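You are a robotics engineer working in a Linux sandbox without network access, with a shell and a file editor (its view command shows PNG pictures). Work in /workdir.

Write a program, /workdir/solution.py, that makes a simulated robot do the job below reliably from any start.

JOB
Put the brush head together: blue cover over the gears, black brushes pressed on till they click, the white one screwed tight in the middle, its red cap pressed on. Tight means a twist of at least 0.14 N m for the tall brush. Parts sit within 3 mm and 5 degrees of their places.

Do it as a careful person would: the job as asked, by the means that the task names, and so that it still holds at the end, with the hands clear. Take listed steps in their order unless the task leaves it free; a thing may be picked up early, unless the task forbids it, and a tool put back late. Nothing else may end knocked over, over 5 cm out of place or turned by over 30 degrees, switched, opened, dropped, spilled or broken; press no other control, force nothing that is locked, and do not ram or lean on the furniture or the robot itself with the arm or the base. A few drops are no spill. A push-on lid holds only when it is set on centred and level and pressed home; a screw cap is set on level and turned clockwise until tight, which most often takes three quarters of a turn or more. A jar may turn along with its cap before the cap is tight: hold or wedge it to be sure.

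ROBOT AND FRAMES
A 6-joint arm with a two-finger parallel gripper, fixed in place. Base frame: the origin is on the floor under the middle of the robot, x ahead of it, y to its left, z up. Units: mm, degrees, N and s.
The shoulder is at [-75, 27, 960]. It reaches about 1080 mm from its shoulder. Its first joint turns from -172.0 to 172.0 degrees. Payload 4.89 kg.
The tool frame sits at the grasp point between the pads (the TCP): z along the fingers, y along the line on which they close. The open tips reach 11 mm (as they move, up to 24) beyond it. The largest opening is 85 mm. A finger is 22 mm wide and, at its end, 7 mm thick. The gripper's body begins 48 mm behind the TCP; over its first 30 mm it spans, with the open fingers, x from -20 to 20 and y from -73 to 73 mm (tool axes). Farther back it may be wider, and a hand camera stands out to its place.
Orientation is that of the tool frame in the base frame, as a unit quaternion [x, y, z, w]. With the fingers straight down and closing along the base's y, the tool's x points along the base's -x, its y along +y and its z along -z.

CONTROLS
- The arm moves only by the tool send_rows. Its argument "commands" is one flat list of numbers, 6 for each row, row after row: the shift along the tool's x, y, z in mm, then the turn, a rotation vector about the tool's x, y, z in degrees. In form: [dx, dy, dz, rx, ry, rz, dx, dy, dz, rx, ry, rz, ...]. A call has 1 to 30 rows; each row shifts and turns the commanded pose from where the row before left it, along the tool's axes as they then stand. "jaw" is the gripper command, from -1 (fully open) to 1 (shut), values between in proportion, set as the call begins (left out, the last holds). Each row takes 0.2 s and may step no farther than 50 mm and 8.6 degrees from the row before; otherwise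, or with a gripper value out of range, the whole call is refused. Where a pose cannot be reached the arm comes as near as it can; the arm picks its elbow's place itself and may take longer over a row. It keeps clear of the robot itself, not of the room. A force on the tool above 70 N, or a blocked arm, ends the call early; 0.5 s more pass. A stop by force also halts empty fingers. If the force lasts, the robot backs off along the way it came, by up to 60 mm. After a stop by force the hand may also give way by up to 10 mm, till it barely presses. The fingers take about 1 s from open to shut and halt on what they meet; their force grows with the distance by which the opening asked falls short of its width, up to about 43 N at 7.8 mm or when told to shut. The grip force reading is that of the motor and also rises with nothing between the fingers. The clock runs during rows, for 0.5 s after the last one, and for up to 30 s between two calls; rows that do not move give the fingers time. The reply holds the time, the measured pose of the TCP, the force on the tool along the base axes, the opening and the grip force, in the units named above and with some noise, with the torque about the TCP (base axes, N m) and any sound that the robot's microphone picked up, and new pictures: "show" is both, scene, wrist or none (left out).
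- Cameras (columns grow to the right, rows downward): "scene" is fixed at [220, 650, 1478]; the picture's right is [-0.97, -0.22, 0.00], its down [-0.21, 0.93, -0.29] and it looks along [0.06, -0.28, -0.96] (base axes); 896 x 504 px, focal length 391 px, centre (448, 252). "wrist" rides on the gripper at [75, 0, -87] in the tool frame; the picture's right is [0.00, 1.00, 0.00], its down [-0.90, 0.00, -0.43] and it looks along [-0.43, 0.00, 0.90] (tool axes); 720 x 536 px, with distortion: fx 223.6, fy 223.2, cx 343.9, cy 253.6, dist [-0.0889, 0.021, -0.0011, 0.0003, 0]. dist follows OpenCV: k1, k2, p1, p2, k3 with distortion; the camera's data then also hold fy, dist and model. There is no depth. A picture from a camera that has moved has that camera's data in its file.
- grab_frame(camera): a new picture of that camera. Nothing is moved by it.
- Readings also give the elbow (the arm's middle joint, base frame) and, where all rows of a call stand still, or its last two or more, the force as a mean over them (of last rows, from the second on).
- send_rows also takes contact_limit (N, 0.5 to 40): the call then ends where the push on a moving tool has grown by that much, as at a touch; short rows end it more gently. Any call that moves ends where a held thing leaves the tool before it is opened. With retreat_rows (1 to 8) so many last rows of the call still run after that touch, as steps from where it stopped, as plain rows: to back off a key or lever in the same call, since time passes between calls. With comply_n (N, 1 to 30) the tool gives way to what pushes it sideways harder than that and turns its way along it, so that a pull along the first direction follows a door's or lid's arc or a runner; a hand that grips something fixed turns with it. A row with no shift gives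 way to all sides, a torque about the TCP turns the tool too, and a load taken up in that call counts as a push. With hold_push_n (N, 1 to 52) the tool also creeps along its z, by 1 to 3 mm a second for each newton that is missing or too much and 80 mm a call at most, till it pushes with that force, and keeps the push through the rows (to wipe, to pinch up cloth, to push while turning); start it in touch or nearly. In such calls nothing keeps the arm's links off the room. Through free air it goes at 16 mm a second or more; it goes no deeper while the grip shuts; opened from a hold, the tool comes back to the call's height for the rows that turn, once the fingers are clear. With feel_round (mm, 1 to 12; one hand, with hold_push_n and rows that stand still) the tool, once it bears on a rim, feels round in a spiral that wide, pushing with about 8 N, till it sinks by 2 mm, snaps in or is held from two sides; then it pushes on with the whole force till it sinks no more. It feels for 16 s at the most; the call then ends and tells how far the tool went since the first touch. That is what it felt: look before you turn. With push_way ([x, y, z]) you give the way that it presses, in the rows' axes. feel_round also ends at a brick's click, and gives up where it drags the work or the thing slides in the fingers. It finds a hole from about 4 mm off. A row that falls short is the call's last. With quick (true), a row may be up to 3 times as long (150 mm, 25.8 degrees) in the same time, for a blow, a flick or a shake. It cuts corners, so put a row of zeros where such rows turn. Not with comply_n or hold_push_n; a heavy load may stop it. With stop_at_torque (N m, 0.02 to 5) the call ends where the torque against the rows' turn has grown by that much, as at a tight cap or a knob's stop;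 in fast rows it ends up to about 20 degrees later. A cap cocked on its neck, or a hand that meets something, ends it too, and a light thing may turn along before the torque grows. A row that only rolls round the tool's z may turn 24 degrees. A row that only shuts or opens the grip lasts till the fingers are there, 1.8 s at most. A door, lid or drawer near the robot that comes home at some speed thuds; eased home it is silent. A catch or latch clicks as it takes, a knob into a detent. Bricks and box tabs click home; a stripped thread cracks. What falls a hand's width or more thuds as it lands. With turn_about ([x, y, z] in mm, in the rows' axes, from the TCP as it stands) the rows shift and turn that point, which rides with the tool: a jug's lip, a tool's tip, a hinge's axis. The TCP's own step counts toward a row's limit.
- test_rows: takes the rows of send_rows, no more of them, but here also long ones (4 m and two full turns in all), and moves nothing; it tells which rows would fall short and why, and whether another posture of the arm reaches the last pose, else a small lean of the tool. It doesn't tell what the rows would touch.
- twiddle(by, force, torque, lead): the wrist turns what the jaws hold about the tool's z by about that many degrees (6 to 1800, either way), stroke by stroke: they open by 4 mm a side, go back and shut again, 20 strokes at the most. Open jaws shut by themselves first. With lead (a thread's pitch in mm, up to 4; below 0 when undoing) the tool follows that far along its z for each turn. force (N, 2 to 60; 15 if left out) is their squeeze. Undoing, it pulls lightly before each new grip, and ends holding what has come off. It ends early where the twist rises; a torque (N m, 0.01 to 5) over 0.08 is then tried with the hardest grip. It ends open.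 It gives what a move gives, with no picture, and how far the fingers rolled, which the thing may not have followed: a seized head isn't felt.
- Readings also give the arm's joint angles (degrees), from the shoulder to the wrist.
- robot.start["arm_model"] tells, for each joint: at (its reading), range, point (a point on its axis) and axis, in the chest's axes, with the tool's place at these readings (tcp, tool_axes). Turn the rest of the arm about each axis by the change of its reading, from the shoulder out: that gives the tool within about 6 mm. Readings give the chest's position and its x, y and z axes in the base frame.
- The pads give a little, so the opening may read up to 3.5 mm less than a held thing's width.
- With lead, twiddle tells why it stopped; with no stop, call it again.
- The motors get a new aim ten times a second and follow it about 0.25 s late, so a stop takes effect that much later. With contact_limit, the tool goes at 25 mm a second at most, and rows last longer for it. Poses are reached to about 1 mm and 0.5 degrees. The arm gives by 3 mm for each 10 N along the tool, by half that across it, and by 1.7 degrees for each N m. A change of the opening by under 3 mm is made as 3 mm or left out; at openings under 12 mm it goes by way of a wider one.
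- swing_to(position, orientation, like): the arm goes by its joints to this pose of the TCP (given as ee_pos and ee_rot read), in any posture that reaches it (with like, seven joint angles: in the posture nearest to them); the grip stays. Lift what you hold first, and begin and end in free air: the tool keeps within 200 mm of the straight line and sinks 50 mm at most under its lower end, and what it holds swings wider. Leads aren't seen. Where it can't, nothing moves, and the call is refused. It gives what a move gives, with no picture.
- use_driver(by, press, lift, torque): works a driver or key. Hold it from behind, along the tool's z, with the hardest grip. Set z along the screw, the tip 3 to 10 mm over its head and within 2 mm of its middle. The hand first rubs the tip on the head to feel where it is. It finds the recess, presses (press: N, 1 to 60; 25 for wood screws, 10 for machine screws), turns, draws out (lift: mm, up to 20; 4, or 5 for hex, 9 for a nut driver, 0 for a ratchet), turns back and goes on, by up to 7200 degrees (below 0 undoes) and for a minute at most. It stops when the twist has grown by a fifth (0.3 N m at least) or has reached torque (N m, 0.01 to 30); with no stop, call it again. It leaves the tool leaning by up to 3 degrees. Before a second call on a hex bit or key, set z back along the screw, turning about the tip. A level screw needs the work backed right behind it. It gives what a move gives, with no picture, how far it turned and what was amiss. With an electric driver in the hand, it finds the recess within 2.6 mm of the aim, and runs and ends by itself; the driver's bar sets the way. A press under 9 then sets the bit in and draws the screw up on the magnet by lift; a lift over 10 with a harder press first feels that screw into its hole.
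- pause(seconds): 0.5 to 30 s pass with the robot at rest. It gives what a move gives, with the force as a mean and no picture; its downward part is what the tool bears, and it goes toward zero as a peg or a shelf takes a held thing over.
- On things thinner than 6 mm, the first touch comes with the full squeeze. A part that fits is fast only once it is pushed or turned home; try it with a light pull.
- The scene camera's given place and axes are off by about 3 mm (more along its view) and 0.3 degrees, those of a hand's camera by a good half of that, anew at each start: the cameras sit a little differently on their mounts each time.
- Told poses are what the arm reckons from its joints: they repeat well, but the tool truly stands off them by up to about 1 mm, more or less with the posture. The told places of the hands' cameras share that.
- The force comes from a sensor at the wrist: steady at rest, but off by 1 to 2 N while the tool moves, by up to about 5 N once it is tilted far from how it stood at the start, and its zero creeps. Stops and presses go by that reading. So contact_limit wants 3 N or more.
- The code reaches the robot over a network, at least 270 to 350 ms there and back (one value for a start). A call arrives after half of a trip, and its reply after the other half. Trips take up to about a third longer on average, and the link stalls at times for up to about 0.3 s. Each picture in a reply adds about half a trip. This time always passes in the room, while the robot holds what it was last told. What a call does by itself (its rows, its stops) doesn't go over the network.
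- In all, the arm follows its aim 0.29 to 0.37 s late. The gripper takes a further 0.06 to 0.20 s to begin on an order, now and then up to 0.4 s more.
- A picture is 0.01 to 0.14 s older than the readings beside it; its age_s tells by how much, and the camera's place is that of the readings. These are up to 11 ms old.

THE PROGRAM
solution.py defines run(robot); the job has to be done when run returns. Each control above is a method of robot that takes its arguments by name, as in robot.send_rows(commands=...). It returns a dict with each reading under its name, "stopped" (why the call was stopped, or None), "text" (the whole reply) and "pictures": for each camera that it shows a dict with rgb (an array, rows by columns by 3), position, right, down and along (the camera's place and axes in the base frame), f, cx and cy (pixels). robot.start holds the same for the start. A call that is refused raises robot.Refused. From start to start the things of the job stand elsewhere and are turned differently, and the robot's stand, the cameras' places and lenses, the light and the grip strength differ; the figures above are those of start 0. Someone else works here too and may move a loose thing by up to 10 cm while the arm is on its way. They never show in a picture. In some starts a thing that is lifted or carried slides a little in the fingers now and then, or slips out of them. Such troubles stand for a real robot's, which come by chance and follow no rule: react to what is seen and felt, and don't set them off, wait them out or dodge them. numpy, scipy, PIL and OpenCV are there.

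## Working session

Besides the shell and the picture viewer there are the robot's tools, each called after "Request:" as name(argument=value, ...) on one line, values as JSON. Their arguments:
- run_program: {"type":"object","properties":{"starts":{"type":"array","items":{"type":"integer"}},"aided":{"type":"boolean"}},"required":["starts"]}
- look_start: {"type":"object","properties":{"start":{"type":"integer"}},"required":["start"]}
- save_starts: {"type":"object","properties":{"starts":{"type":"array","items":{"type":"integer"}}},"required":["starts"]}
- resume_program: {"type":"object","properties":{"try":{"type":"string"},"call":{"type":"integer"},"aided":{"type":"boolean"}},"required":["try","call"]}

Start 0 reads:
clock: 0.0
ee_pos: [25.0, 508.0, 1084.2]
ee_rot: [0.0, 1.0, 0.0, 0.0]
force: [0.0, 0.0, -0.1]
wrist_torque: [0.0, 0.01, 0.0]
opening: 85.2
grip_force: 0.0
joint angles: [78.7, 0.5, 0.0, 98.1, 98.6, 90.0, 78.7]
elbow: [54.1, 4.9, 1384.9]
chest position: [0.1, 0.0, 959.9]
chest axes: [[1.0, 0.0, 0.0], [0.0, 1.0, 0.0], [0.0, 0.0, 1.0]]
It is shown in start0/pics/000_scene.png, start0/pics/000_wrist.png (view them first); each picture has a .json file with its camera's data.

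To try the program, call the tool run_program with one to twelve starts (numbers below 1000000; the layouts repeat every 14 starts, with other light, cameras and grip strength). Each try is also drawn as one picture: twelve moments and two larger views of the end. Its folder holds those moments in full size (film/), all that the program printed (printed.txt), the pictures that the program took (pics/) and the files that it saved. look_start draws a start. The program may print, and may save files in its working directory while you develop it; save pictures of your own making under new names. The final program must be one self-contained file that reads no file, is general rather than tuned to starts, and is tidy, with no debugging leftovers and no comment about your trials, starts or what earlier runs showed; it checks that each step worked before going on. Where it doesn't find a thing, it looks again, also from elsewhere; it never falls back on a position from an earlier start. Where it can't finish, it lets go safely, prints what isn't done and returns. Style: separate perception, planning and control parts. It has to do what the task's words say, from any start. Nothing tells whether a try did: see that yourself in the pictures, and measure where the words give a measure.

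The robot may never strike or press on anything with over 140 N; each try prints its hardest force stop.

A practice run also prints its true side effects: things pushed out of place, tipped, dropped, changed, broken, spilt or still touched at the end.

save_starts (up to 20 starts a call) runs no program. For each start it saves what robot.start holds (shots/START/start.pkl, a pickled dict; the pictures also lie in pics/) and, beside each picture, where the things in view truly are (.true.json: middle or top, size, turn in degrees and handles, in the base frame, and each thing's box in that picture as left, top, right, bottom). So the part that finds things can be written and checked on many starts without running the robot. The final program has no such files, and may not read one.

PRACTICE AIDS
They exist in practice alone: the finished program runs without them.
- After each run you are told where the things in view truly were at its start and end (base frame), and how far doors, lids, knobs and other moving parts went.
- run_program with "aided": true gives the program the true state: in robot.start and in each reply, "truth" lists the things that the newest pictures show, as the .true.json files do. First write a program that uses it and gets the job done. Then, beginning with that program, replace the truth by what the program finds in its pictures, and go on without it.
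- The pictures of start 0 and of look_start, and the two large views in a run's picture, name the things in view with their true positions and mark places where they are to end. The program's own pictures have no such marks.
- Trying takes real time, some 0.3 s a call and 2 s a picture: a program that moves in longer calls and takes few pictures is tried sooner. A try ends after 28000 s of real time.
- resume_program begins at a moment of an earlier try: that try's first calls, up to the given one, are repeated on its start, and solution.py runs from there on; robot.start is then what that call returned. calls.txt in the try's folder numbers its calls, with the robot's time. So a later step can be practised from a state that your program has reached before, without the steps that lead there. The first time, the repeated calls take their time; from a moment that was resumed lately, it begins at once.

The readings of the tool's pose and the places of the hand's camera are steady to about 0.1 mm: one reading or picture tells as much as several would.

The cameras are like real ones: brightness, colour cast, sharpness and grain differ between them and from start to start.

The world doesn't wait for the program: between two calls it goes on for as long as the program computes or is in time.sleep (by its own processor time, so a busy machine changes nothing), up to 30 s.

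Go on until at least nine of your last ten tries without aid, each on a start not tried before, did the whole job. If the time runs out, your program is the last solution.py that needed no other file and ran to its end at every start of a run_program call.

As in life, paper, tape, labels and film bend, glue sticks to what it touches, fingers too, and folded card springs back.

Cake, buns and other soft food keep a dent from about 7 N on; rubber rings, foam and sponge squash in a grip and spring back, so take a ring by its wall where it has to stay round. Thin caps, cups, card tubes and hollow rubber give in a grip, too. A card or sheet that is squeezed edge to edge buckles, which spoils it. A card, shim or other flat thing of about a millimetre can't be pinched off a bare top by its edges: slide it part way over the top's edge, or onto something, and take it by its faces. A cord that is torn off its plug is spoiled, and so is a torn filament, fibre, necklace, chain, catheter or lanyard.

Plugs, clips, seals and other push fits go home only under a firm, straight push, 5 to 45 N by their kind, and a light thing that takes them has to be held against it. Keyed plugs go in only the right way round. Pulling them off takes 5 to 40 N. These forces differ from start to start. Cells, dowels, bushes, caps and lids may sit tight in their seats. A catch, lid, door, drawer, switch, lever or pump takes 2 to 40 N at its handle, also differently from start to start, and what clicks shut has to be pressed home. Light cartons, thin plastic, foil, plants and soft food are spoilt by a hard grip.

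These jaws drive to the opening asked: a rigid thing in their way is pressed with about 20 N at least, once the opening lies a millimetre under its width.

```bash
cd /workdir; ls -laR . | head -50; cat start0/pics/*.json; nproc; free -g; python3 -c "import cv2, scipy, numpy; print(cv2.__version__, scipy.__version__, numpy.__version__)"; pip list 2>/dev/null
```

```text
.:
total 16
drwxr-xr-x  4 agent agent 4096 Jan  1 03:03 .
drwxr-xr-x 22 root  root  4096 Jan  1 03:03 ..
drwxr-xr-x  2 agent agent 4096 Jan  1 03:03 pics
drwxr-xr-x  3 agent agent 4096 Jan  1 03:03 start0

./pics:
total 8
drwxr-xr-x 2 agent agent 4096 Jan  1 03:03 .
drwxr-xr-x 4 agent agent 4096 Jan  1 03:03 ..

./start0:
total 12
drwxr-xr-x 3 agent agent 4096 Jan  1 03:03 .
drwxr-xr-x 4 agent agent 4096 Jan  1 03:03 ..
drwxr-xr-x 2 agent agent 4096 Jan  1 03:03 pics

./start0/pics:
total 1152
drwxr-xr-x 2 agent agent   4096 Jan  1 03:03 .
drwxr-xr-x 3 agent agent   4096 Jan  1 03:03 ..
-rw-r--r-- 1 agent agent    196 Jan  1  1970 000_scene.json
-rw-r--r-- 1 agent agent 680174 Jan  1  1970 000_scene.png
-rw-r--r-- 1 agent agent    271 Jan  1  1970 000_wrist.json
-rw-r--r-- 1 agent agent 475550 Jan  1  1970 000_wrist.png
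{"position": [220.0, 650.0, 1478.0], "right": [-0.9747, -0.2236, 0.0], "down": [-0.2141, 0.9334, -0.288], "along": [0.0644, -0.2807, -0.9576], "f": 390.8, "cx": 448.0, "cy": 252.0, "age_s": 0.128}{"position": [-50.6, 508.1, 1171.3], "right": [-0.0025, 1.0, 0.0001], "down": [0.9029, 0.0022, 0.4298], "along": [0.4298, 0.0011, -0.9029], "f": 223.6, "cx": 343.9, "cy": 253.6, "fy": 223.2, "dist": [-0.0889, 0.021, -0.0011, 0.0003, 0], "model": "radial", "age_s": 0.119}2
               total        used        free      shared  buff/cache   available
Mem:               3           0           3           0           0           3
Swap:              0           0           0
4.12.0 1.16.1 2.3.5
```

View /workdir/start0/pics/000_scene.png

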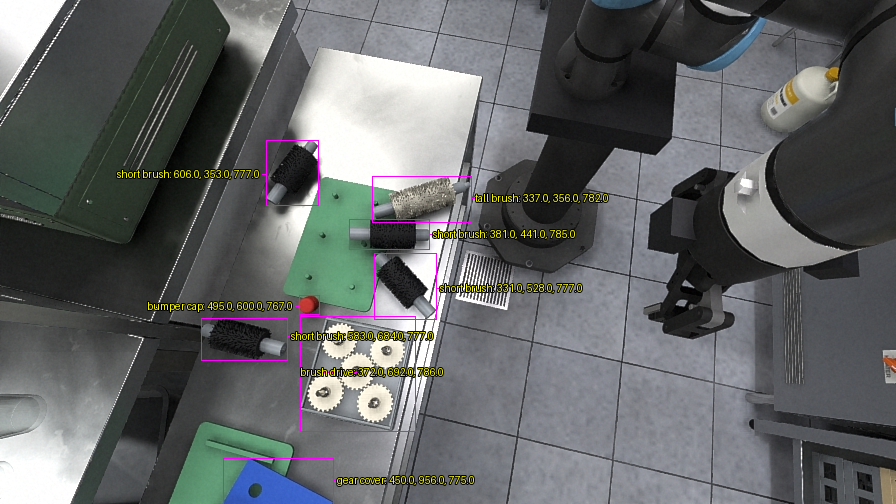

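View /workdir/start0/pics/000_wrist.png

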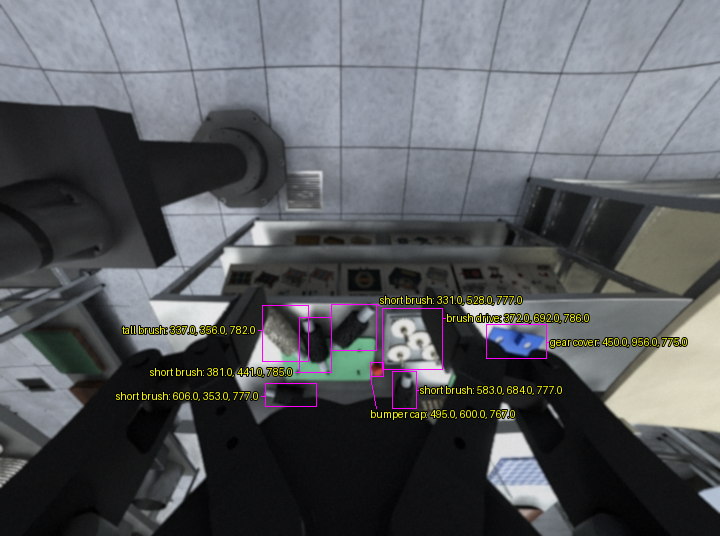

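Request:
save_starts(starts=[0,1,2,3,4,5,6,7,8,9,10,11,12,13])

```text
shots/0: start.pkl, pics/000_scene.true.json, pics/000_wrist.true.json
shots/1: start.pkl, pics/000_scene.true.json, pics/000_wrist.true.json
shots/2: start.pkl, pics/000_scene.true.json, pics/000_wrist.true.json
shots/3: start.pkl, pics/000_scene.true.json, pics/000_wrist.true.json
shots/4: start.pkl, pics/000_scene.true.json, pics/000_wrist.true.json
shots/5: start.pkl, pics/000_scene.true.json, pics/000_wrist.true.json
shots/6: start.pkl, pics/000_scene.true.json, pics/000_wrist.true.json
shots/7: start.pkl, pics/000_scene.true.json, pics/000_wrist.true.json
shots/8: start.pkl, pics/000_scene.true.json, pics/000_wrist.true.json
shots/9: start.pkl, pics/000_scene.true.json, pics/000_wrist.true.json
shots/10: start.pkl, pics/000_scene.true.json, pics/000_wrist.true.json
shots/11: start.pkl, pics/000_scene.true.json, pics/000_wrist.true.json
shots/12: start.pkl, pics/000_scene.true.json, pics/000_wrist.true.json
shots/13: start.pkl, pics/000_scene.true.json, pics/000_wrist.true.json
```

```bash
cd /workdir; find shots | head -30; cat shots/0/pics/*true.json
```

```text
shots
shots/3
shots/3/start.pkl
shots/3/pics
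shots/3/pics/000_wrist.true.json
shots/3/pics/000_scene.png
shots/3/pics/000_wrist.json
shots/3/pics/000_scene.json
shots/3/pics/000_scene.true.json
shots/3/pics/000_wrist.png
shots/8
shots/8/start.pkl
shots/8/pics
shots/8/pics/000_wrist.true.json
shots/8/pics/000_scene.png
shots/8/pics/000_wrist.json
shots/8/pics/000_scene.json
shots/8/pics/000_scene.true.json
shots/8/pics/000_wrist.png
shots/5
shots/5/start.pkl
shots/5/pics
shots/5/pics/000_wrist.true.json
shots/5/pics/000_scene.png
shots/5/pics/000_wrist.json
shots/5/pics/000_scene.json
shots/5/pics/000_scene.true.json
shots/5/pics/000_wrist.png
shots/9
shots/9/start.pkl
{"time_s": 0.0, "things": [{"name": "brush drive", "centre": [372.0, 692.0, 786.0], "size": [164.0, 164.0, 72.0], "yaw": -179.0, "tilt": 0, "foot_top_z": [750.0, 822.0], "box": [300, 316, 415, 431]}, {"name": "gear cover", "centre": [450.0, 956.0, 775.0], "size": [156.0, 156.0, 24.0], "yaw": 77.0, "tilt": 7, "foot_top_z": [750.0, 801.0], "box": [223, 458, 333, 504]}, {"name": "short brush", "centre": [583.0, 684.0, 777.0], "size": [54.0, 54.0, 148.0], "yaw": -1.0, "tilt": 90, "foot_top_z": [750.0, 804.0], "box": [201, 318, 287, 360]}, {"name": "short brush", "centre": [381.0, 441.0, 785.0], "size": [54.0, 54.0, 148.0], "yaw": -152.0, "tilt": 100, "foot_top_z": [745.0, 824.0], "box": [349, 219, 429, 249]}, {"name": "short brush", "centre": [331.0, 528.0, 777.0], "size": [54.0, 54.0, 148.0], "yaw": -125.0, "tilt": 90, "foot_top_z": [740.0, 814.0], "box": [374, 253, 436, 319]}, {"name": "short brush", "centre": [606.0, 353.0, 777.0], "size": [54.0, 54.0, 148.0], "yaw": -106.0, "tilt": 90, "foot_top_z": [750.0, 804.0], "box": [266, 140, 318, 205]}, {"name": "tall brush", "centre": [337.0, 356.0, 782.0], "size": [56.0, 56.0, 196.0], "yaw": 129.0, "tilt": 94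, "foot_top_z": [736.0, 827.0], "box": [372, 176, 471, 222]}, {"name": "bumper cap", "centre": [495.0, 600.0, 767.0], "size": [30.0, 30.0, 24.0], "yaw": -113.0, "tilt": 22, "foot_top_z": [748.0, 785.0], "box": [299, 295, 319, 314]}]}{"time_s": 0.0, "things": [{"name": "brush drive", "centre": [372.0, 692.0, 786.0], "size": [164.0, 164.0, 72.0], "yaw": -179.0, "tilt": 0, "foot_top_z": [750.0, 822.0], "box": [382, 308, 442, 369]}, {"name": "gear cover", "centre": [450.0, 956.0, 775.0], "size": [156.0, 156.0, 24.0], "yaw": 77.0, "tilt": 7, "foot_top_z": [750.0, 801.0], "box": [486, 324, 546, 358]}, {"name": "short brush", "centre": [583.0, 684.0, 777.0], "size": [54.0, 54.0, 148.0], "yaw": -1.0, "tilt": 90, "foot_top_z": [750.0, 804.0], "box": [392, 371, 416, 408]}, {"name": "short brush", "centre": [381.0, 441.0, 785.0], "size": [54.0, 54.0, 148.0], "yaw": -152.0, "tilt": 100, "foot_top_z": [745.0, 824.0], "box": [299, 317, 331, 372]}, {"name": "short brush", "centre": [331.0, 528.0, 777.0], "size": [54.0, 54.0, 148.0], "yaw": -125.0, "tilt": 90, "foot_top_z": [740.0, 814.0], "box": [331, 304, 376, 350]}, {"name": "short brush", "centre": [606.0, 353.0, 777.0], "size": [54.0, 54.0, 148.0], "yaw": -106.0, "tilt": 90, "foot_top_z": [750.0, 804.0], "box": [265, 383, 316, 406]}, {"name": "tall brush", "centre": [337.0, 356.0, 782.0], "size": [56.0, 56.0, 196.0], "yaw": 129.0, "tilt": 94, "foot_top_z": [736.0, 827.0], "box": [262, 305, 308, 361]}, {"name": "bumper cap", "centre": [495.0, 600.0, 767.0], "size": [30.0, 30.0, 24.0], "yaw": -113.0, "tilt": 22, "foot_top_z": [748.0, 785.0], "box": [370, 362, 383, 376]}]}
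```

```bash
cd /workdir; cat > show_truth.py <<'E'
import json,pickle,sys,numpy as np
for s in sys.argv[1:]:
    d=pickle.load(open(f'shots/{s}/start.pkl','rb'))
    th={}
    for c in ('scene','wrist'):
        for t in json.load(open(f'shots/{s}/pics/000_{c}.true.json'))['things']:
            th[(t['name'],tuple(t['centre']))]=t
    print('==',s,d['ee_pos'],d['ee_rot'],np.round(d['pictures']['scene']['position']),np.round(d['pictures']['scene']['along'],2))
    for t in th.values(): print('   ',t['name'],t['centre'],t['size'],t['yaw'],t['tilt'],t['foot_top_z'],{k:v for k,v in t.items() if k not in('name','centre','size','yaw','tilt','foot_top_z','box')})
E
python3 show_truth.py 0 1 2 3 4 5 6 7 8 9 10 11 12 13
python3 -c "
import pickle
d=pickle.load(open('shots/0/start.pkl','rb'))
for k,v in d.items():
    if k=='pictures':
        for c,p in v.items(): print(c,{a:(b if a!='rgb' else b.shape) for a,b in p.items()})
    else: print(k,repr(v))
"
```

```text
== 0 [25.0, 508.0, 1084.2] [0.0, 1.0, 0.0, 0.0] [ 220.  650. 1478.] [ 0.06 -0.28 -0.96]
    brush drive [372.0, 692.0, 786.0] [164.0, 164.0, 72.0] -179.0 0 [750.0, 822.0] {}
    gear cover [450.0, 956.0, 775.0] [156.0, 156.0, 24.0] 77.0 7 [750.0, 801.0] {}
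    short brush [583.0, 684.0, 777.0] [54.0, 54.0, 148.0] -1.0 90 [750.0, 804.0] {}
    short brush [381.0, 441.0, 785.0] [54.0, 54.0, 148.0] -152.0 100 [745.0, 824.0] {}
    short brush [331.0, 528.0, 777.0] [54.0, 54.0, 148.0] -125.0 90 [740.0, 814.0] {}
    short brush [606.0, 353.0, 777.0] [54.0, 54.0, 148.0] -106.0 90 [750.0, 804.0] {}
    tall brush [337.0, 356.0, 782.0] [56.0, 56.0, 196.0] 129.0 94 [736.0, 827.0] {}
    bumper cap [495.0, 600.0, 767.0] [30.0, 30.0, 24.0] -113.0 22 [748.0, 785.0] {}
== 1 [547.0, 121.8, 1073.7] [0.0, 1.0, 0.0, 0.0] [ 220.  650. 1478.] [ 0.78  0.02 -0.62]
    brush drive [553.0, 632.0, 786.0] [164.0, 164.0, 72.0] -90.0 0 [750.0, 822.0] {}
    gear cover [525.0, 917.0, 778.0] [156.0, 156.0, 24.0] 96.0 9 [750.0, 807.0] {}
    short brush [634.0, 520.0, 777.0] [54.0, 54.0, 148.0] 111.0 90 [744.0, 810.0] {}
    short brush [517.0, 307.0, 786.0] [54.0, 54.0, 148.0] -66.0 91 [758.0, 813.0] {}
    short brush [678.0, 391.0, 780.0] [54.0, 54.0, 148.0] 65.0 85 [736.0, 824.0] {}
    short brush [610.0, 216.0, 784.0] [54.0, 54.0, 148.0] -155.0 99 [744.0, 825.0] {}
    tall brush [394.0, 448.0, 778.0] [56.0, 56.0, 196.0] -90.0 90 [750.0, 806.0] {}
    bumper cap [609.0, 303.0, 770.0] [30.0, 30.0, 24.0] -76.0 0 [758.0, 782.0] {}
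stopped None
text 'clock: 0.0\nee_pos: [25.0, 508.0, 1084.2]\nee_rot: [0.0, 1.0, 0.0, 0.0]\nforce: [0.0, 0.0, -0.1]\nwrist_torque: [0.0, 0.01, 0.0]\nopening: 85.2\ngrip_force: 0.0\njoint angles: [78.7, 0.5, 0.0, 98.1, 98.6, 90.0, 78.7]\nelbow: [54.1, 4.9, 1384.9]\nchest position: [0.1, 0.0, 959.9]\nchest axes: [[1.0, 0.0, 0.0], [0.0, 1.0, 0.0], [0.0, 0.0, 1.0]]'
clock 0.0
ee_pos [25.0, 508.0, 1084.2]
ee_rot [0.0, 1.0, 0.0, 0.0]
force [0.0, 0.0, -0.1]
wrist_torque [0.0, 0.01, 0.0]
opening 85.2
grip_force 0.0
joint angles [78.7, 0.5, 0.0, 98.1, 98.6, 90.0, 78.7]
elbow [54.1, 4.9, 1384.9]
chest position [0.1, 0.0, 959.9]
chest axes [[1.0, 0.0, 0.0], [0.0, 1.0, 0.0], [0.0, 0.0, 1.0]]
scene {'position': array([ 220.,  650., 1478.]), 'right': array([-0.9747, -0.2236,  0.    ]), 'down': array([-0.2141,  0.9334, -0.288 ]), 'along': array([ 0.0644, -0.2807, -0.9576]), 'f': 390.8, 'cx': 448.0, 'cy': 252.0, 'age_s': 0.128, 'rgb': (504, 896, 3)}
wrist {'position': array([ -50.6,  508.1, 1171.3]), 'right': array([-2.5e-03,  1.0e+00,  1.0e-04]), 'down': array([0.9029, 0.0022, 0.4298]), 'along': array([ 0.4298,  0.0011, -0.9029]), 'f': 223.6, 'cx': 343.9, 'cy': 253.6, 'fy': 223.2, 'dist': array([-0.0889,  0.021 , -0.0011,  0.0003,  0.    ]), 'model': 'radial', 'age_s': 0.119, 'rgb': (536, 720, 3)}
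arm_model {'at': [78.69, 0.52, 0.0, 98.07, 98.56, 89.99, 78.68], 'range': [[-170.0, 170.0], [-95.0, 112.0], [0.0, 0.0], [2.0, 164.0], [-66.0, 273.0], [-170.0, 170.0], [-175.0, 175.0]], 'point': [[60.0, 0.0, 0.0], [-75.3, 27.1, 0.0], [-75.3, 27.1, 0.0], [53.9, 5.2, 425.0], [129.9, 385.2, 366.4], [5.4, 410.1, 366.4], [25.0, 508.1, 266.4]], 'axis': [[0.0, 0.0, 1.0], [-0.9806, 0.1962, 0.0], [0.0, 0.0, 0.0], [-0.9806, 0.1962, 0.0], [0.9806, -0.1962, 0.0], [-0.1962, -0.9806, 0.0006], [-0.0003, -0.0005, -1.0]], 'slides': [False, False, False, False, False, False, False], 'tcp': [24.9, 508.1, 124.3], 'tool_axes': [[-1.0, -0.0002, 0.0003], [-0.0002, 1.0, -0.0005], [-0.0003, -0.0005, -1.0]]}Traceback (most recent call last):
  File "/workdir/show_truth.py", line 9, in <module>
    for t in th.values(): print('   ',t['name'],t['centre'],t['size'],t['yaw'],t['tilt'],t['foot_top_z'],{k:v for k,v in t.items() if k not in('name','centre','size','yaw','tilt','foot_top_z','box')})
                                                            ~^^^^^^^^
KeyError: 'size'
```

```bash
cd /workdir; python3 -c "
import cv2,numpy as np
for k,rng in enumerate([range(0,6),range(6,12),range(12,14)]):
    ims=[cv2.imread(f'shots/{s}/pics/000_scene.png') for s in rng]
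    for i,s in zip(ims,rng): cv2.putText(i,str(s),(10,40),0,1.3,(0,0,255),3)
    rows=[np.hstack(ims[i:i+2]) for i in range(0,len(ims),2)]
    cv2.imwrite(f'pics/m{k}.png',np.vstack(rows))
"
```

```text
(no output)
```

```bash
cd /workdir; sed -i "s/t\['size'\],t\['yaw'\],t\['tilt'\],t\['foot_top_z'\]/t.get('size'),t.get('yaw'),t.get('tilt'),t.get('foot_top_z')/" show_truth.py; python3 show_truth.py 1 2 3 4 5 6 7 8 9 10 11 12 13
```

```text
== 1 [547.0, 121.8, 1073.7] [0.0, 1.0, 0.0, 0.0] [ 220.  650. 1478.] [ 0.78  0.02 -0.62]
    brush drive [553.0, 632.0, 786.0] [164.0, 164.0, 72.0] -90.0 0 [750.0, 822.0] {}
    gear cover [525.0, 917.0, 778.0] [156.0, 156.0, 24.0] 96.0 9 [750.0, 807.0] {}
    short brush [634.0, 520.0, 777.0] [54.0, 54.0, 148.0] 111.0 90 [744.0, 810.0] {}
    short brush [517.0, 307.0, 786.0] [54.0, 54.0, 148.0] -66.0 91 [758.0, 813.0] {}
    short brush [678.0, 391.0, 780.0] [54.0, 54.0, 148.0] 65.0 85 [736.0, 824.0] {}
    short brush [610.0, 216.0, 784.0] [54.0, 54.0, 148.0] -155.0 99 [744.0, 825.0] {}
    tall brush [394.0, 448.0, 778.0] [56.0, 56.0, 196.0] -90.0 90 [750.0, 806.0] {}
    bumper cap [609.0, 303.0, 770.0] [30.0, 30.0, 24.0] -76.0 0 [758.0, 782.0] {}
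    cutlery burnisher power switch [880.0, 9.0, 935.0] None None None None {'handles': [[880.0, 0.0, 935.0]], 'moves': 'turns', 'axis': [0.0, 1.0, 0.0], 'pivot': [880.0, 20.0, 935.0], 'now': 90.0, 'shut_open': [0.0, 90.0]}
    brush head brush board [544.0, 346.0, 762.0] [250.0, 170.0, 24.0] -91.0 0 [750.0, 774.0] {}
== 2 [547.6, 107.7, 1094.2] [0.0, 1.0, 0.0, 0.001] [ 220.  650. 1478.] [ 0.42 -0.31 -0.85]
    brush drive [480.0, 660.0, 786.0] [164.0, 164.0, 72.0] -90.0 0 [750.0, 822.0] {}
    gear cover [412.0, 919.0, 778.0] [156.0, 156.0, 24.0] -90.0 6 [757.0, 799.0] {}
    short brush [542.0, 509.0, 785.0] [54.0, 54.0, 148.0] -139.0 90 [757.0, 813.0] {}
    short brush [486.0, 341.0, 784.0] [54.0, 54.0, 148.0] -16.0 90 [747.0, 822.0] {}
    short brush [340.0, 567.0, 777.0] [54.0, 54.0, 148.0] 90.0 90 [741.0, 813.0] {}
    short brush [631.0, 344.0, 777.0] [54.0, 54.0, 148.0] 42.0 90 [745.0, 810.0] {}
    tall brush [332.0, 488.0, 782.0] [56.0, 56.0, 196.0] 108.0 86 [736.0, 828.0] {}
    bumper cap [445.0, 487.0, 770.0] [30.0, 30.0, 24.0] -37.0 0 [758.0, 782.0] {}
    cutlery burnisher power switch [830.0, 59.0, 935.0] None None None None {'handles': [[830.0, 50.0, 935.0]], 'moves': 'turns', 'axis': [0.0, 1.0, 0.0], 'pivot': [830.0, 70.0, 935.0], 'now': 90.0, 'shut_open': [0.0, 90.0]}
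== 3 [554.6, 79.9, 1065.8] [0.0, 1.0, 0.0, 0.0] [ 400. -500. 1318.] [ 0.25  0.93 -0.26]
    brush drive [504.0, 673.0, 786.0] [164.0, 164.0, 72.0] -85.0 0 [750.0, 822.0] {}
    gear cover [445.0, 948.0, 779.0] [156.0, 156.0, 24.0] -49.0 4 [758.0, 799.0] {}
    short brush [394.0, 342.0, 785.0] [54.0, 54.0, 148.0] -54.0 90 [758.0, 812.0] {}
    short brush [501.0, 316.0, 832.0] [54.0, 54.0, 148.0] 123.0 0 [758.0, 906.0] {}
    short brush [341.0, 545.0, 777.0] [54.0, 54.0, 148.0] 95.0 90 [750.0, 804.0] {}
    short brush [637.0, 240.0, 777.0] [54.0, 54.0, 148.0] -51.0 90 [745.0, 809.0] {}
    tall brush [652.0, 482.0, 778.0] [56.0, 56.0, 196.0] -20.0 90 [744.0, 811.0] {}
    bumper cap [473.0, 217.0, 762.0] [30.0, 30.0, 24.0] 90.0 0 [750.0, 774.0] {}
    cutlery burnisher power switch [830.0, 59.0, 935.0] None None None None {'handles': [[830.0, 50.0, 935.0]], 'moves': 'turns', 'axis': [0.0, 1.0, 0.0], 'pivot': [830.0, 70.0, 935.0], 'now': 90.0, 'shut_open': [0.0, 90.0]}
== 4 [560.1, 25.9, 1055.5] [0.0, 1.0, 0.0, 0.0] [ 400.  650. 1501.] [-0.13 -0.4  -0.91]
    brush drive [574.0, 592.0, 786.0] [164.0, 164.0, 72.0] 86.0 0 [750.0, 822.0] {}
    gear cover [512.0, 840.0, 776.0] [156.0, 156.0, 24.0] -85.0 4 [758.0, 795.0] {}
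    short brush [529.0, 418.0, 785.0] [54.0, 54.0, 148.0] 51.0 90 [758.0, 812.0] {}
    short brush [431.0, 308.0, 777.0] [54.0, 54.0, 148.0] 85.0 90 [750.0, 804.0] {}
    short brush [537.0, 341.0, 832.0] [54.0, 54.0, 148.0] 84.0 0 [758.0, 906.0] {}
    short brush [772.0, 259.0, 776.0] [54.0, 54.0, 148.0] -176.0 90 [739.0, 813.0] {}
    tall brush [550.0, 261.0, 786.0] [56.0, 56.0, 196.0] 146.0 90 [748.0, 824.0] {}
    bumper cap [449.0, 544.0, 762.0] [30.0, 30.0, 24.0] 164.0 0 [750.0, 774.0] {}
== 5 [559.4, 37.5, 1005.8] [0.0, 1.0, 0.0, 0.001] [ 220.  650. 1478.] [ 0.7  -0.05 -0.71]
    brush drive [543.0, 613.0, 786.0] [164.0, 164.0, 72.0] 18.0 0 [750.0, 822.0] {}
    gear cover [415.0, 847.0, 774.0] [156.0, 156.0, 24.0] -175.0 8 [750.0, 798.0] {}
    short brush [598.0, 396.0, 777.0] [54.0, 54.0, 148.0] 164.0 90 [750.0, 804.0] {}
    short brush [334.0, 559.0, 777.0] [54.0, 54.0, 148.0] 165.0 90 [750.0, 804.0] {}
    short brush [347.0, 375.0, 777.0] [54.0, 54.0, 148.0] -59.0 90 [750.0, 804.0] {}
    short brush [600.0, 276.0, 780.0] [54.0, 54.0, 148.0] 54.0 85 [740.0, 820.0] {}
    tall brush [482.0, 368.0, 786.0] [56.0, 56.0, 196.0] -26.0 90 [757.0, 815.0] {}
    bumper cap [378.0, 275.0, 768.0] [30.0, 30.0, 24.0] -174.0 30 [749.0, 786.0] {}
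    brush head brush board [470.0, 365.0, 762.0] [250.0, 170.0, 24.0] -90.0 0 [750.0, 774.0] {}
== 6 [158.0, 467.9, 1066.1] [0.0, 1.0, 0.0, 0.0] [ 400.  650. 1501.] [ 0.14 -0.37 -0.92]
    brush drive [520.0, 672.0, 786.0] [164.0, 164.0, 72.0] 8.0 0 [750.0, 822.0] {}
    gear cover [431.0, 943.0, 779.0] [156.0, 156.0, 24.0] -134.0 0 [767.0, 791.0] {}
    short brush [374.0, 417.0, 785.0] [54.0, 54.0, 148.0] -34.0 90 [758.0, 812.0] {}
    short brush [596.0, 462.0, 777.0] [54.0, 54.0, 148.0] -71.0 90 [750.0, 804.0] {}
    short brush [386.0, 591.0, 776.0] [54.0, 54.0, 148.0] 70.0 90 [739.0, 814.0] {}
    short brush [555.0, 241.0, 777.0] [54.0, 54.0, 148.0] 22.0 90 [750.0, 804.0] {}
    tall brush [477.0, 453.0, 856.0] [56.0, 56.0, 196.0] 158.0 0 [758.0, 954.0] {}
    bumper cap [334.0, 666.0, 762.0] [30.0, 30.0, 24.0] 19.0 0 [750.0, 774.0] {}
    brush head brush board [454.0, 423.0, 762.0] [250.0, 170.0, 24.0] -90.0 0 [750.0, 774.0] {}
== 7 [614.6, 152.5, 1085.6] [0.0, 1.0, 0.0, 0.0] [ 400.  650. 1478.] [ 0.3  -0.36 -0.88]
    brush drive [498.0, 607.0, 786.0] [164.0, 164.0, 72.0] -80.0 0 [750.0, 822.0] {}
    gear cover [425.0, 867.0, 778.0] [156.0, 156.0, 24.0] -4.0 9 [750.0, 806.0] {}
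    short brush [477.0, 361.0, 784.0] [54.0, 54.0, 148.0] -150.0 90 [753.0, 816.0] {}
    short brush [390.0, 210.0, 780.0] [54.0, 54.0, 148.0] 26.0 84 [737.0, 824.0] {}
    short brush [611.0, 287.0, 777.0] [54.0, 54.0, 148.0] 166.0 90 [750.0, 804.0] {}
    short brush [315.0, 285.0, 777.0] [54.0, 54.0, 148.0] -152.0 90 [747.0, 807.0] {}
    tall brush [603.0, 446.0, 782.0] [56.0, 56.0, 196.0] 66.0 86 [736.0, 828.0] {}
    bumper cap [558.0, 199.0, 762.0] [30.0, 30.0, 24.0] -108.0 0 [750.0, 774.0] {}
    cutlery burnisher lid [980.0, 242.0, 1107.0] None None None None {'handles': [[980.0, 55.0, 1148.0]], 'moves': 'turns', 'axis': [-1.0, 0.0, 0.0], 'pivot': [980.0, 470.0, 1112.0], 'now': -0.0, 'shut_open': [0.0, 83.0]}
    brush head brush board [470.0, 365.0, 762.0] [250.0, 170.0, 24.0] -90.0 0 [750.0, 774.0] {}
== 8 [559.9, 37.3, 1081.6] [0.001, 1.0, 0.0, 0.001] [ 220.  500. 1478.] [ 0.4  -0.26 -0.88]
    brush drive [630.0, 610.0, 786.0] [164.0, 164.0, 72.0] -90.0 0 [750.0, 822.0] {}
    gear cover [651.0, 827.0, 779.0] [156.0, 156.0, 24.0] 51.0 0 [767.0, 791.0] {}
    short brush [495.0, 513.0, 777.0] [54.0, 54.0, 148.0] -82.0 90 [750.0, 804.0] {}
    short brush [746.0, 450.0, 777.0] [54.0, 54.0, 148.0] -50.0 90 [750.0, 804.0] {}
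    short brush [538.0, 390.0, 785.0] [54.0, 54.0, 148.0] 115.0 90 [758.0, 812.0] {}
    short brush [507.0, 313.0, 781.0] [54.0, 54.0, 148.0] 178.0 82 [745.0, 818.0] {}
    tall brush [694.0, 365.0, 786.0] [56.0, 56.0, 196.0] -178.0 90 [758.0, 814.0] {}
    bumper cap [608.0, 168.0, 762.0] [30.0, 30.0, 24.0] 87.0 0 [750.0, 774.0] {}
== 9 [211.0, 576.6, 1102.1] [0.0, 1.0, 0.001, 0.0] [ 400. -650. 1500.] [ 0.19  0.74 -0.64]
    brush drive [442.0, 676.0, 786.0] [164.0, 164.0, 72.0] -88.0 0 [750.0, 822.0] {}
    gear cover [364.0, 972.0, 776.0] [156.0, 156.0, 24.0] 176.0 9 [750.0, 802.0] {}
    short brush [555.0, 214.0, 777.0] [54.0, 54.0, 148.0] 96.0 90 [746.0, 808.0] {}
    short brush [595.0, 493.0, 777.0] [54.0, 54.0, 148.0] -138.0 90 [750.0, 804.0] {}
    short brush [485.0, 480.0, 832.0] [54.0, 54.0, 148.0] -99.0 0 [758.0, 906.0] {}
    short brush [466.0, 171.0, 777.0] [54.0, 54.0, 148.0] -122.0 90 [740.0, 814.0] {}
    tall brush [357.0, 391.0, 786.0] [56.0, 56.0, 196.0] 64.0 90 [752.0, 819.0] {}
    bumper cap [322.0, 320.0, 768.0] [30.0, 30.0, 24.0] -130.0 30 [747.0, 789.0] {}
    brush head brush board [429.0, 403.0, 762.0] [250.0, 170.0, 24.0] -99.0 0 [750.0, 774.0] {}
== 10 [80.4, 438.1, 1004.9] [0.0, 1.0, 0.002, 0.0] [ 400.  650. 1478.] [-0.32 -0.17 -0.93]
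    brush drive [580.0, 660.0, 786.0] [164.0, 164.0, 72.0] -90.0 0 [750.0, 822.0] {}
    gear cover [528.0, 849.0, 776.0] [156.0, 156.0, 24.0] 98.0 9 [750.0, 802.0] {}
    short brush [458.0, 541.0, 778.0] [54.0, 54.0, 148.0] 112.0 88 [737.0, 819.0] {}
    short brush [430.0, 394.0, 777.0] [54.0, 54.0, 148.0] 27.0 90 [750.0, 804.0] {}
    short brush [407.0, 625.0, 777.0] [54.0, 54.0, 148.0] -118.0 90 [750.0, 804.0] {}
    short brush [698.0, 311.0, 776.0] [54.0, 54.0, 148.0] 48.0 90 [745.0, 808.0] {}
    tall brush [741.0, 486.0, 778.0] [56.0, 56.0, 196.0] -146.0 90 [738.0, 817.0] {}
    bumper cap [488.0, 238.0, 762.0] [30.0, 30.0, 24.0] -136.0 0 [750.0, 774.0] {}
== 11 [466.3, 371.4, 1041.8] [0.0, 1.0, 0.0, -0.001] [ 400.  650. 1478.] [ 0.62 -0.25 -0.75]
    brush drive [580.0, 610.0, 786.0] [164.0, 164.0, 72.0] -90.0 0 [750.0, 822.0] {}
    gear cover [596.0, 904.0, 776.0] [156.0, 156.0, 24.0] -84.0 10 [750.0, 802.0] {}
    short brush [556.0, 435.0, 785.0] [54.0, 54.0, 148.0] -60.0 90 [752.0, 818.0] {}
    short brush [536.0, 251.0, 785.0] [54.0, 54.0, 148.0] 102.0 90 [752.0, 818.0] {}
    short brush [710.0, 504.0, 777.0] [54.0, 54.0, 148.0] -6.0 90 [750.0, 804.0] {}
    short brush [644.0, 248.0, 784.0] [54.0, 54.0, 148.0] 148.0 90 [753.0, 816.0] {}
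    tall brush [437.0, 484.0, 778.0] [56.0, 56.0, 196.0] 62.0 90 [750.0, 806.0] {}
    bumper cap [463.0, 373.0, 762.0] [30.0, 30.0, 24.0] -6.0 0 [750.0, 774.0] {}
    brush head brush board [570.0, 365.0, 762.0] [250.0, 170.0, 24.0] -90.0 0 [750.0, 774.0] {}
== 12 [63.4, 462.2, 1077.3] [-0.001, 1.0, 0.001, 0.0] [ 400.  650. 1478.] [ 0.   -0.29 -0.96]
    brush drive [601.0, 664.0, 786.0] [164.0, 164.0, 72.0] -92.0 0 [750.0, 822.0] {}
    gear cover [591.0, 886.0, 778.0] [156.0, 156.0, 24.0] -127.0 8 [750.0, 805.0] {}
    short brush [505.0, 231.0, 777.0] [54.0, 54.0, 148.0] -151.0 90 [750.0, 804.0] {}
    short brush [452.0, 568.0, 776.0] [54.0, 54.0, 148.0] 92.0 90 [745.0, 808.0] {}
    short brush [442.0, 670.0, 777.0] [54.0, 54.0, 148.0] 61.0 90 [750.0, 804.0] {}
    short brush [460.0, 416.0, 780.0] [54.0, 54.0, 148.0] 98.0 84 [745.0, 815.0] {}
    tall brush [701.0, 340.0, 778.0] [56.0, 56.0, 196.0] 81.0 90 [750.0, 806.0] {}
    bumper cap [436.0, 339.0, 762.0] [30.0, 30.0, 24.0] -42.0 0 [750.0, 774.0] {}
== 13 [388.5, 314.3, 1106.3] [0.0, 1.0, 0.0, 0.0] [ 220.  650. 1478.] [-0.15 -0.1  -0.98]
    brush drive [644.0, 703.0, 786.0] [164.0, 164.0, 72.0] -95.0 0 [750.0, 822.0] {}
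    gear cover [464.0, 918.0, 777.0] [156.0, 156.0, 24.0] 175.0 11 [750.0, 804.0] {}
    short brush [652.0, 247.0, 777.0] [54.0, 54.0, 148.0] -177.0 90 [750.0, 804.0] {}
    short brush [728.0, 435.0, 776.0] [54.0, 54.0, 148.0] -113.0 90 [739.0, 814.0] {}
    short brush [493.0, 717.0, 777.0] [54.0, 54.0, 148.0] 81.0 90 [750.0, 804.0] {}
    short brush [521.0, 283.0, 777.0] [54.0, 54.0, 148.0] 92.0 90 [750.0, 804.0] {}
    tall brush [436.0, 482.0, 778.0] [56.0, 56.0, 196.0] -32.0 90 [750.0, 806.0] {}
    bumper cap [725.0, 536.0, 762.0] [30.0, 30.0, 24.0] 12.0 0 [750.0, 774.0] {}
    brush head brush board [570.0, 465.0, 762.0] [250.0, 170.0, 24.0] -90.0 0 [750.0, 774.0] {}
```

View /workdir/pics/m0.png

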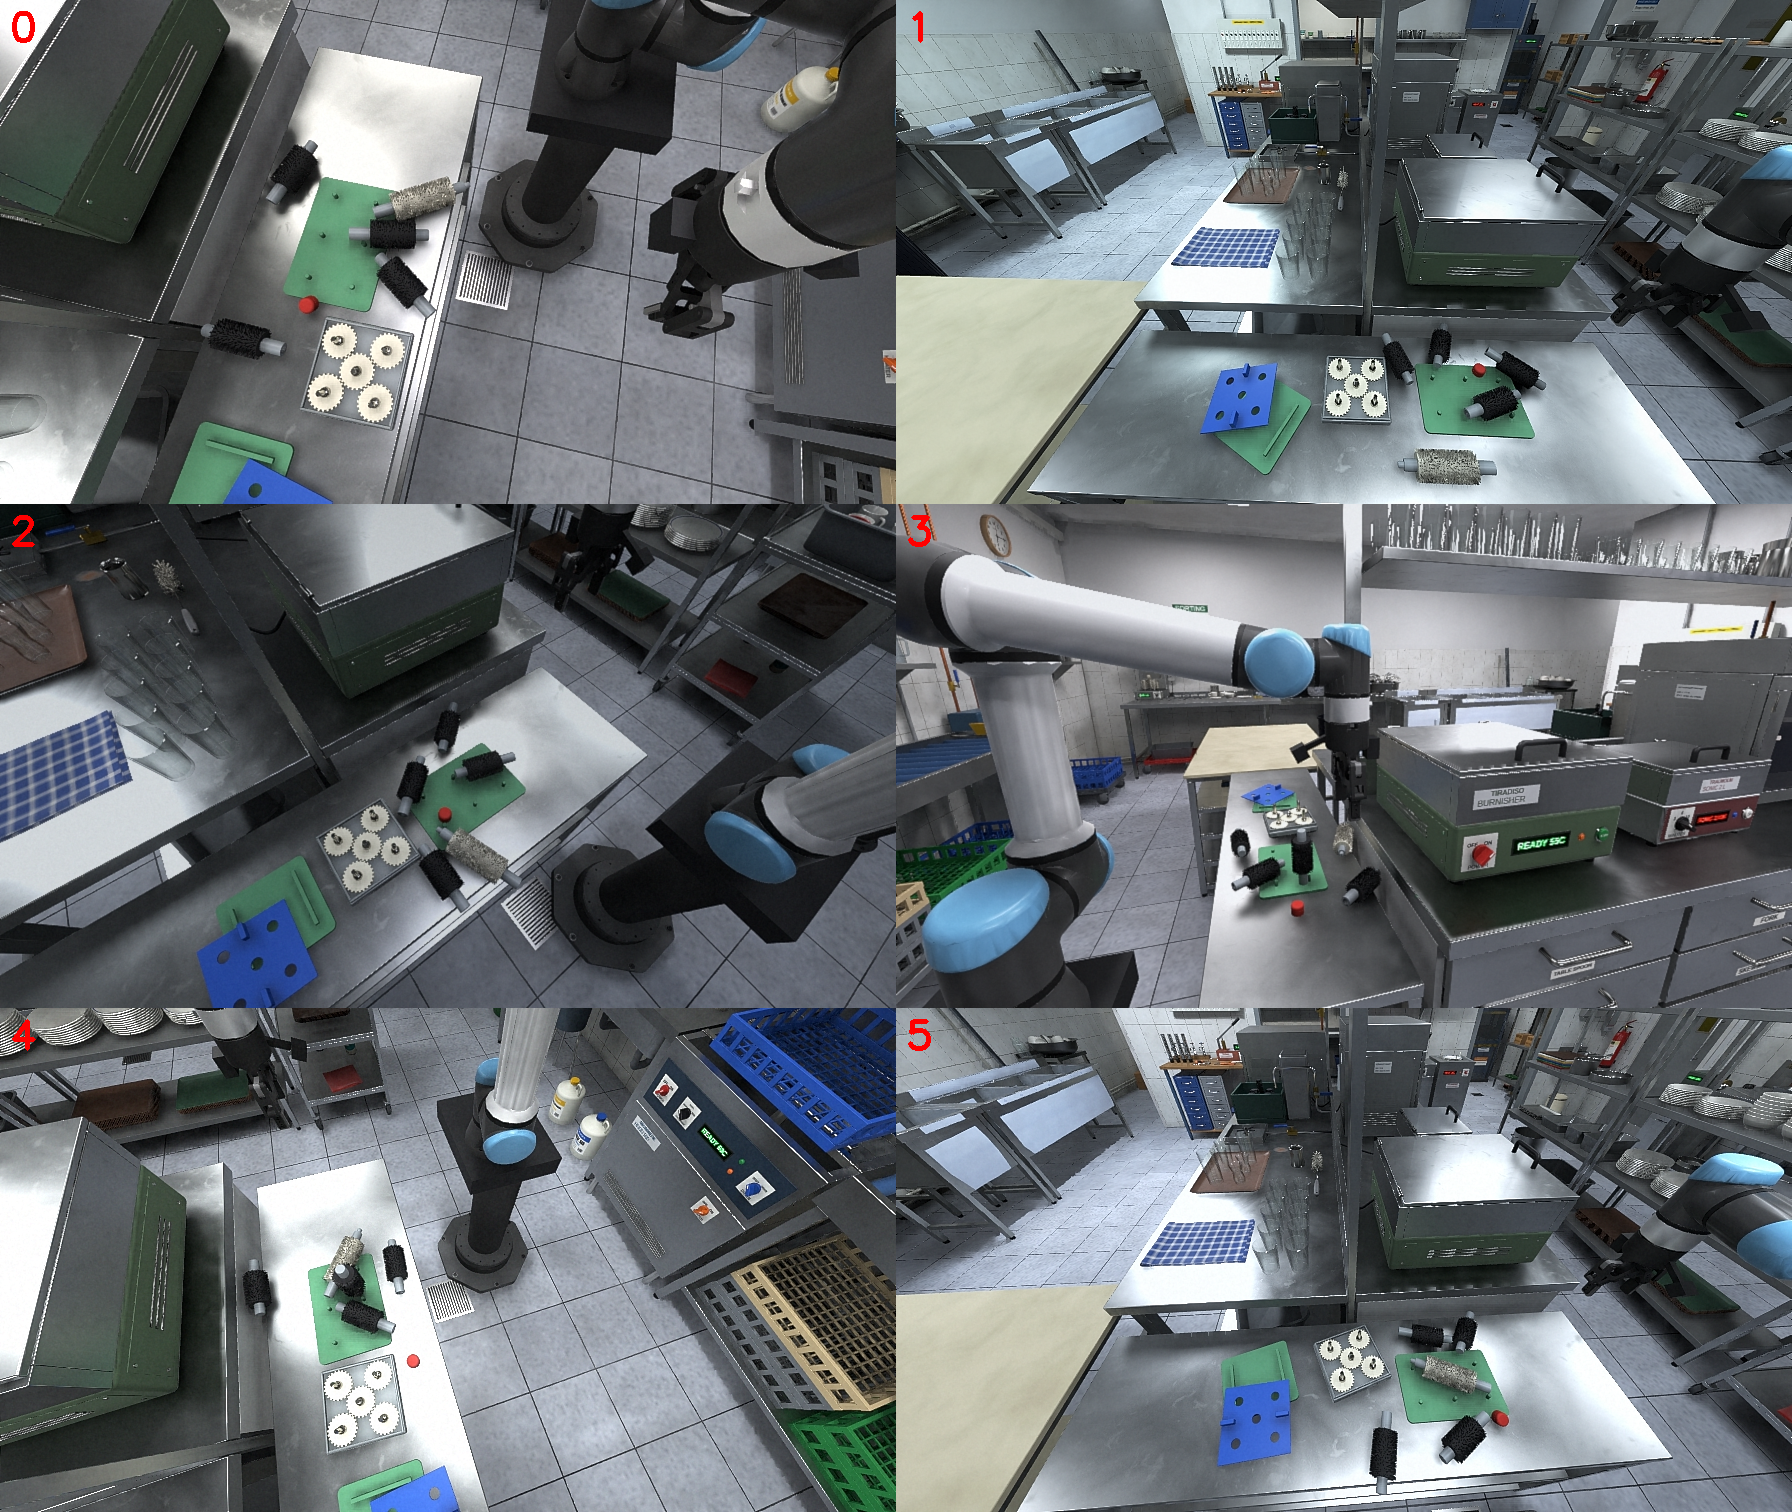

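View /workdir/pics/m1.png

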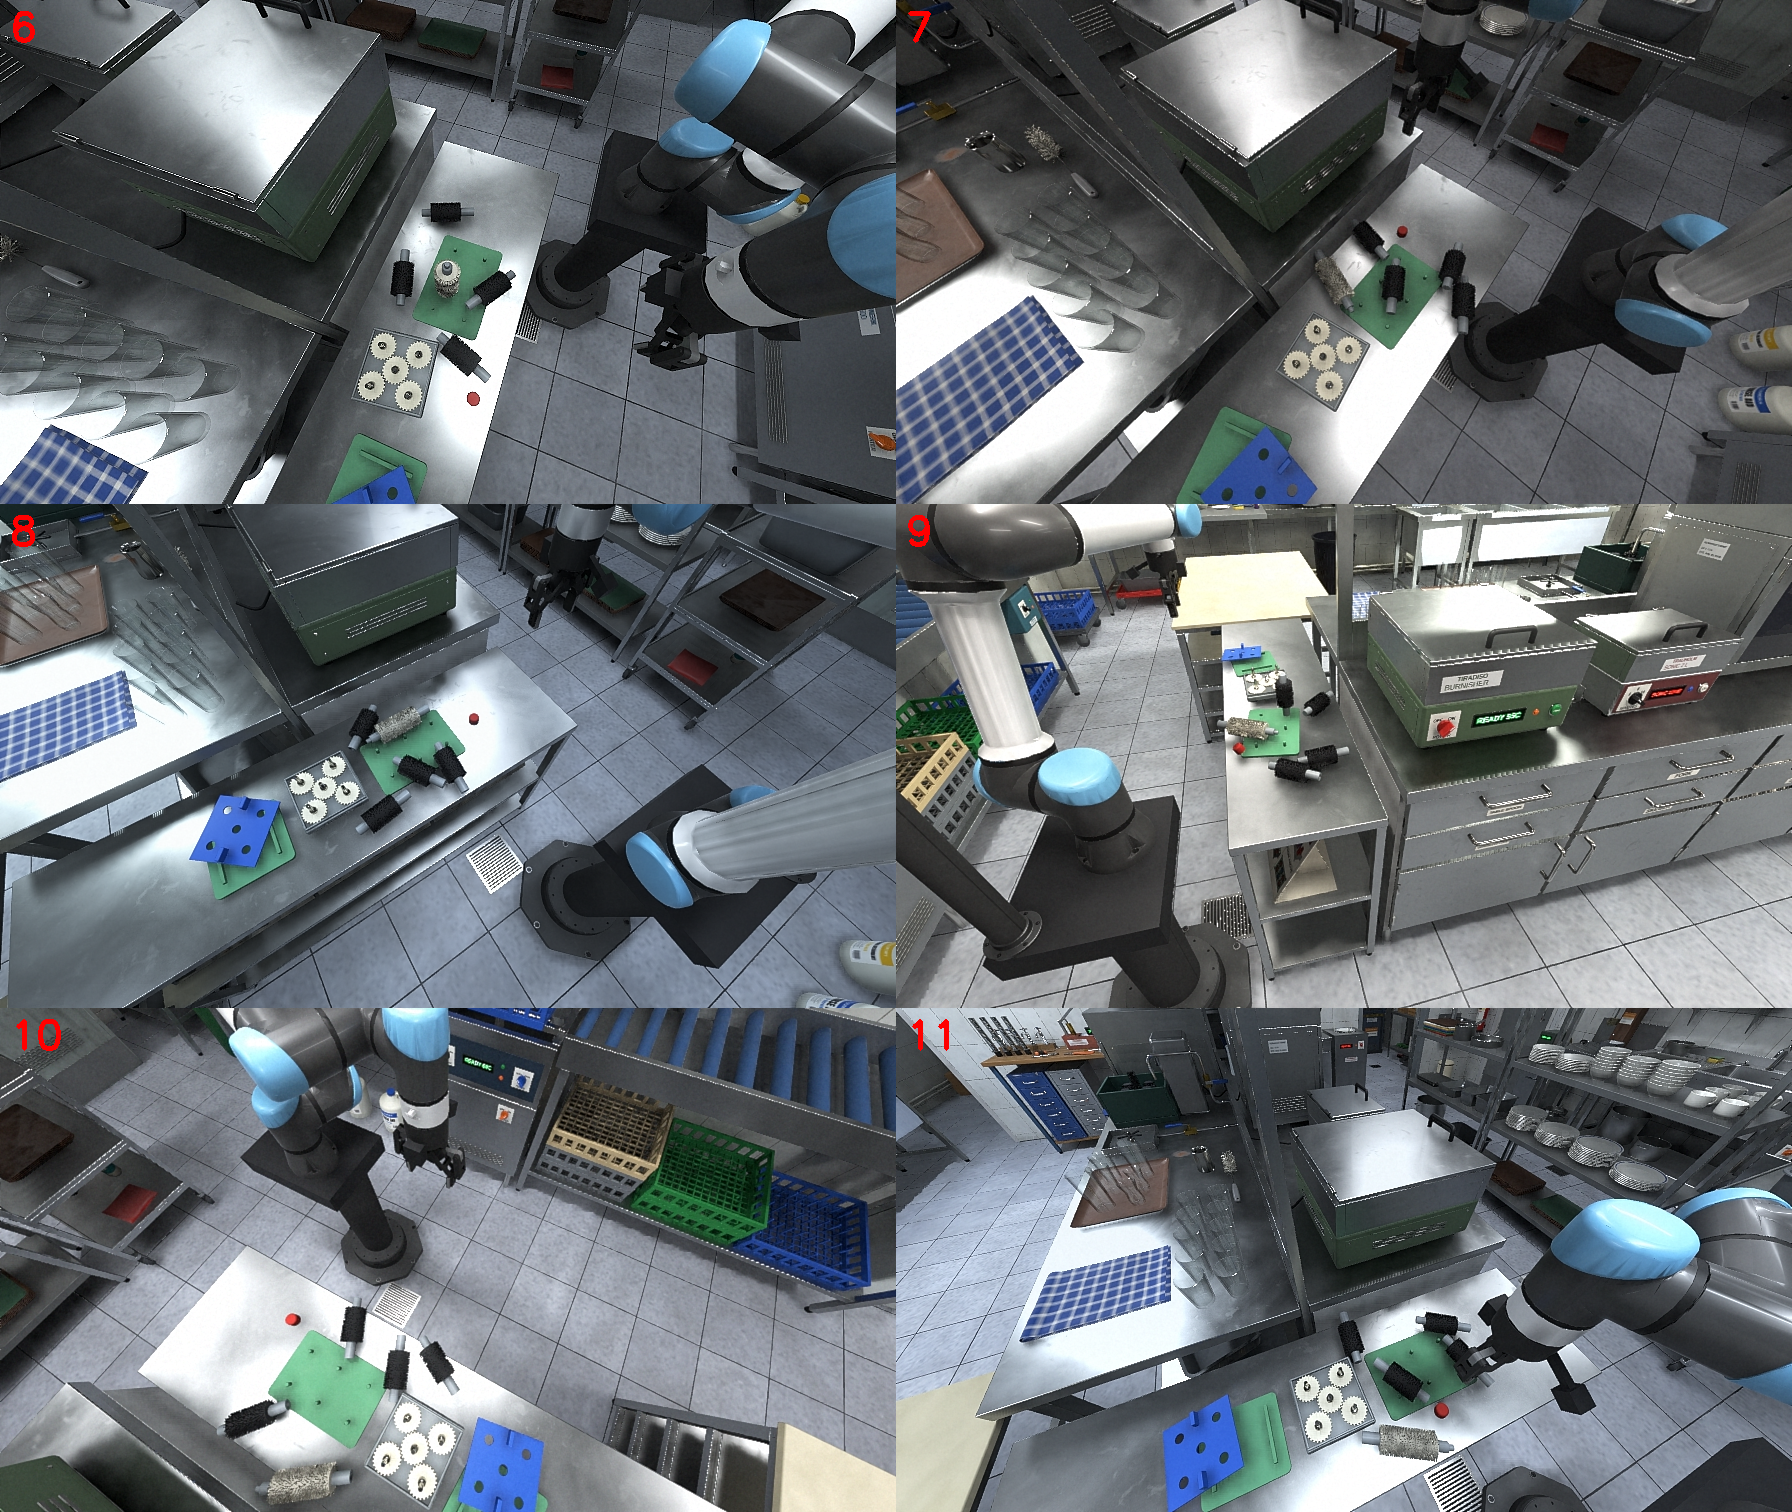

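Request:
save_starts(starts=[14,15,28,1001,500003])

```text
shots/14: start.pkl, pics/000_scene.true.json, pics/000_wrist.true.json
shots/15: start.pkl, pics/000_scene.true.json, pics/000_wrist.true.json
shots/28: start.pkl, pics/000_scene.true.json, pics/000_wrist.true.json
shots/1001: start.pkl, pics/000_scene.true.json, pics/000_wrist.true.json
shots/500003: start.pkl, pics/000_scene.true.json, pics/000_wrist.true.json
```

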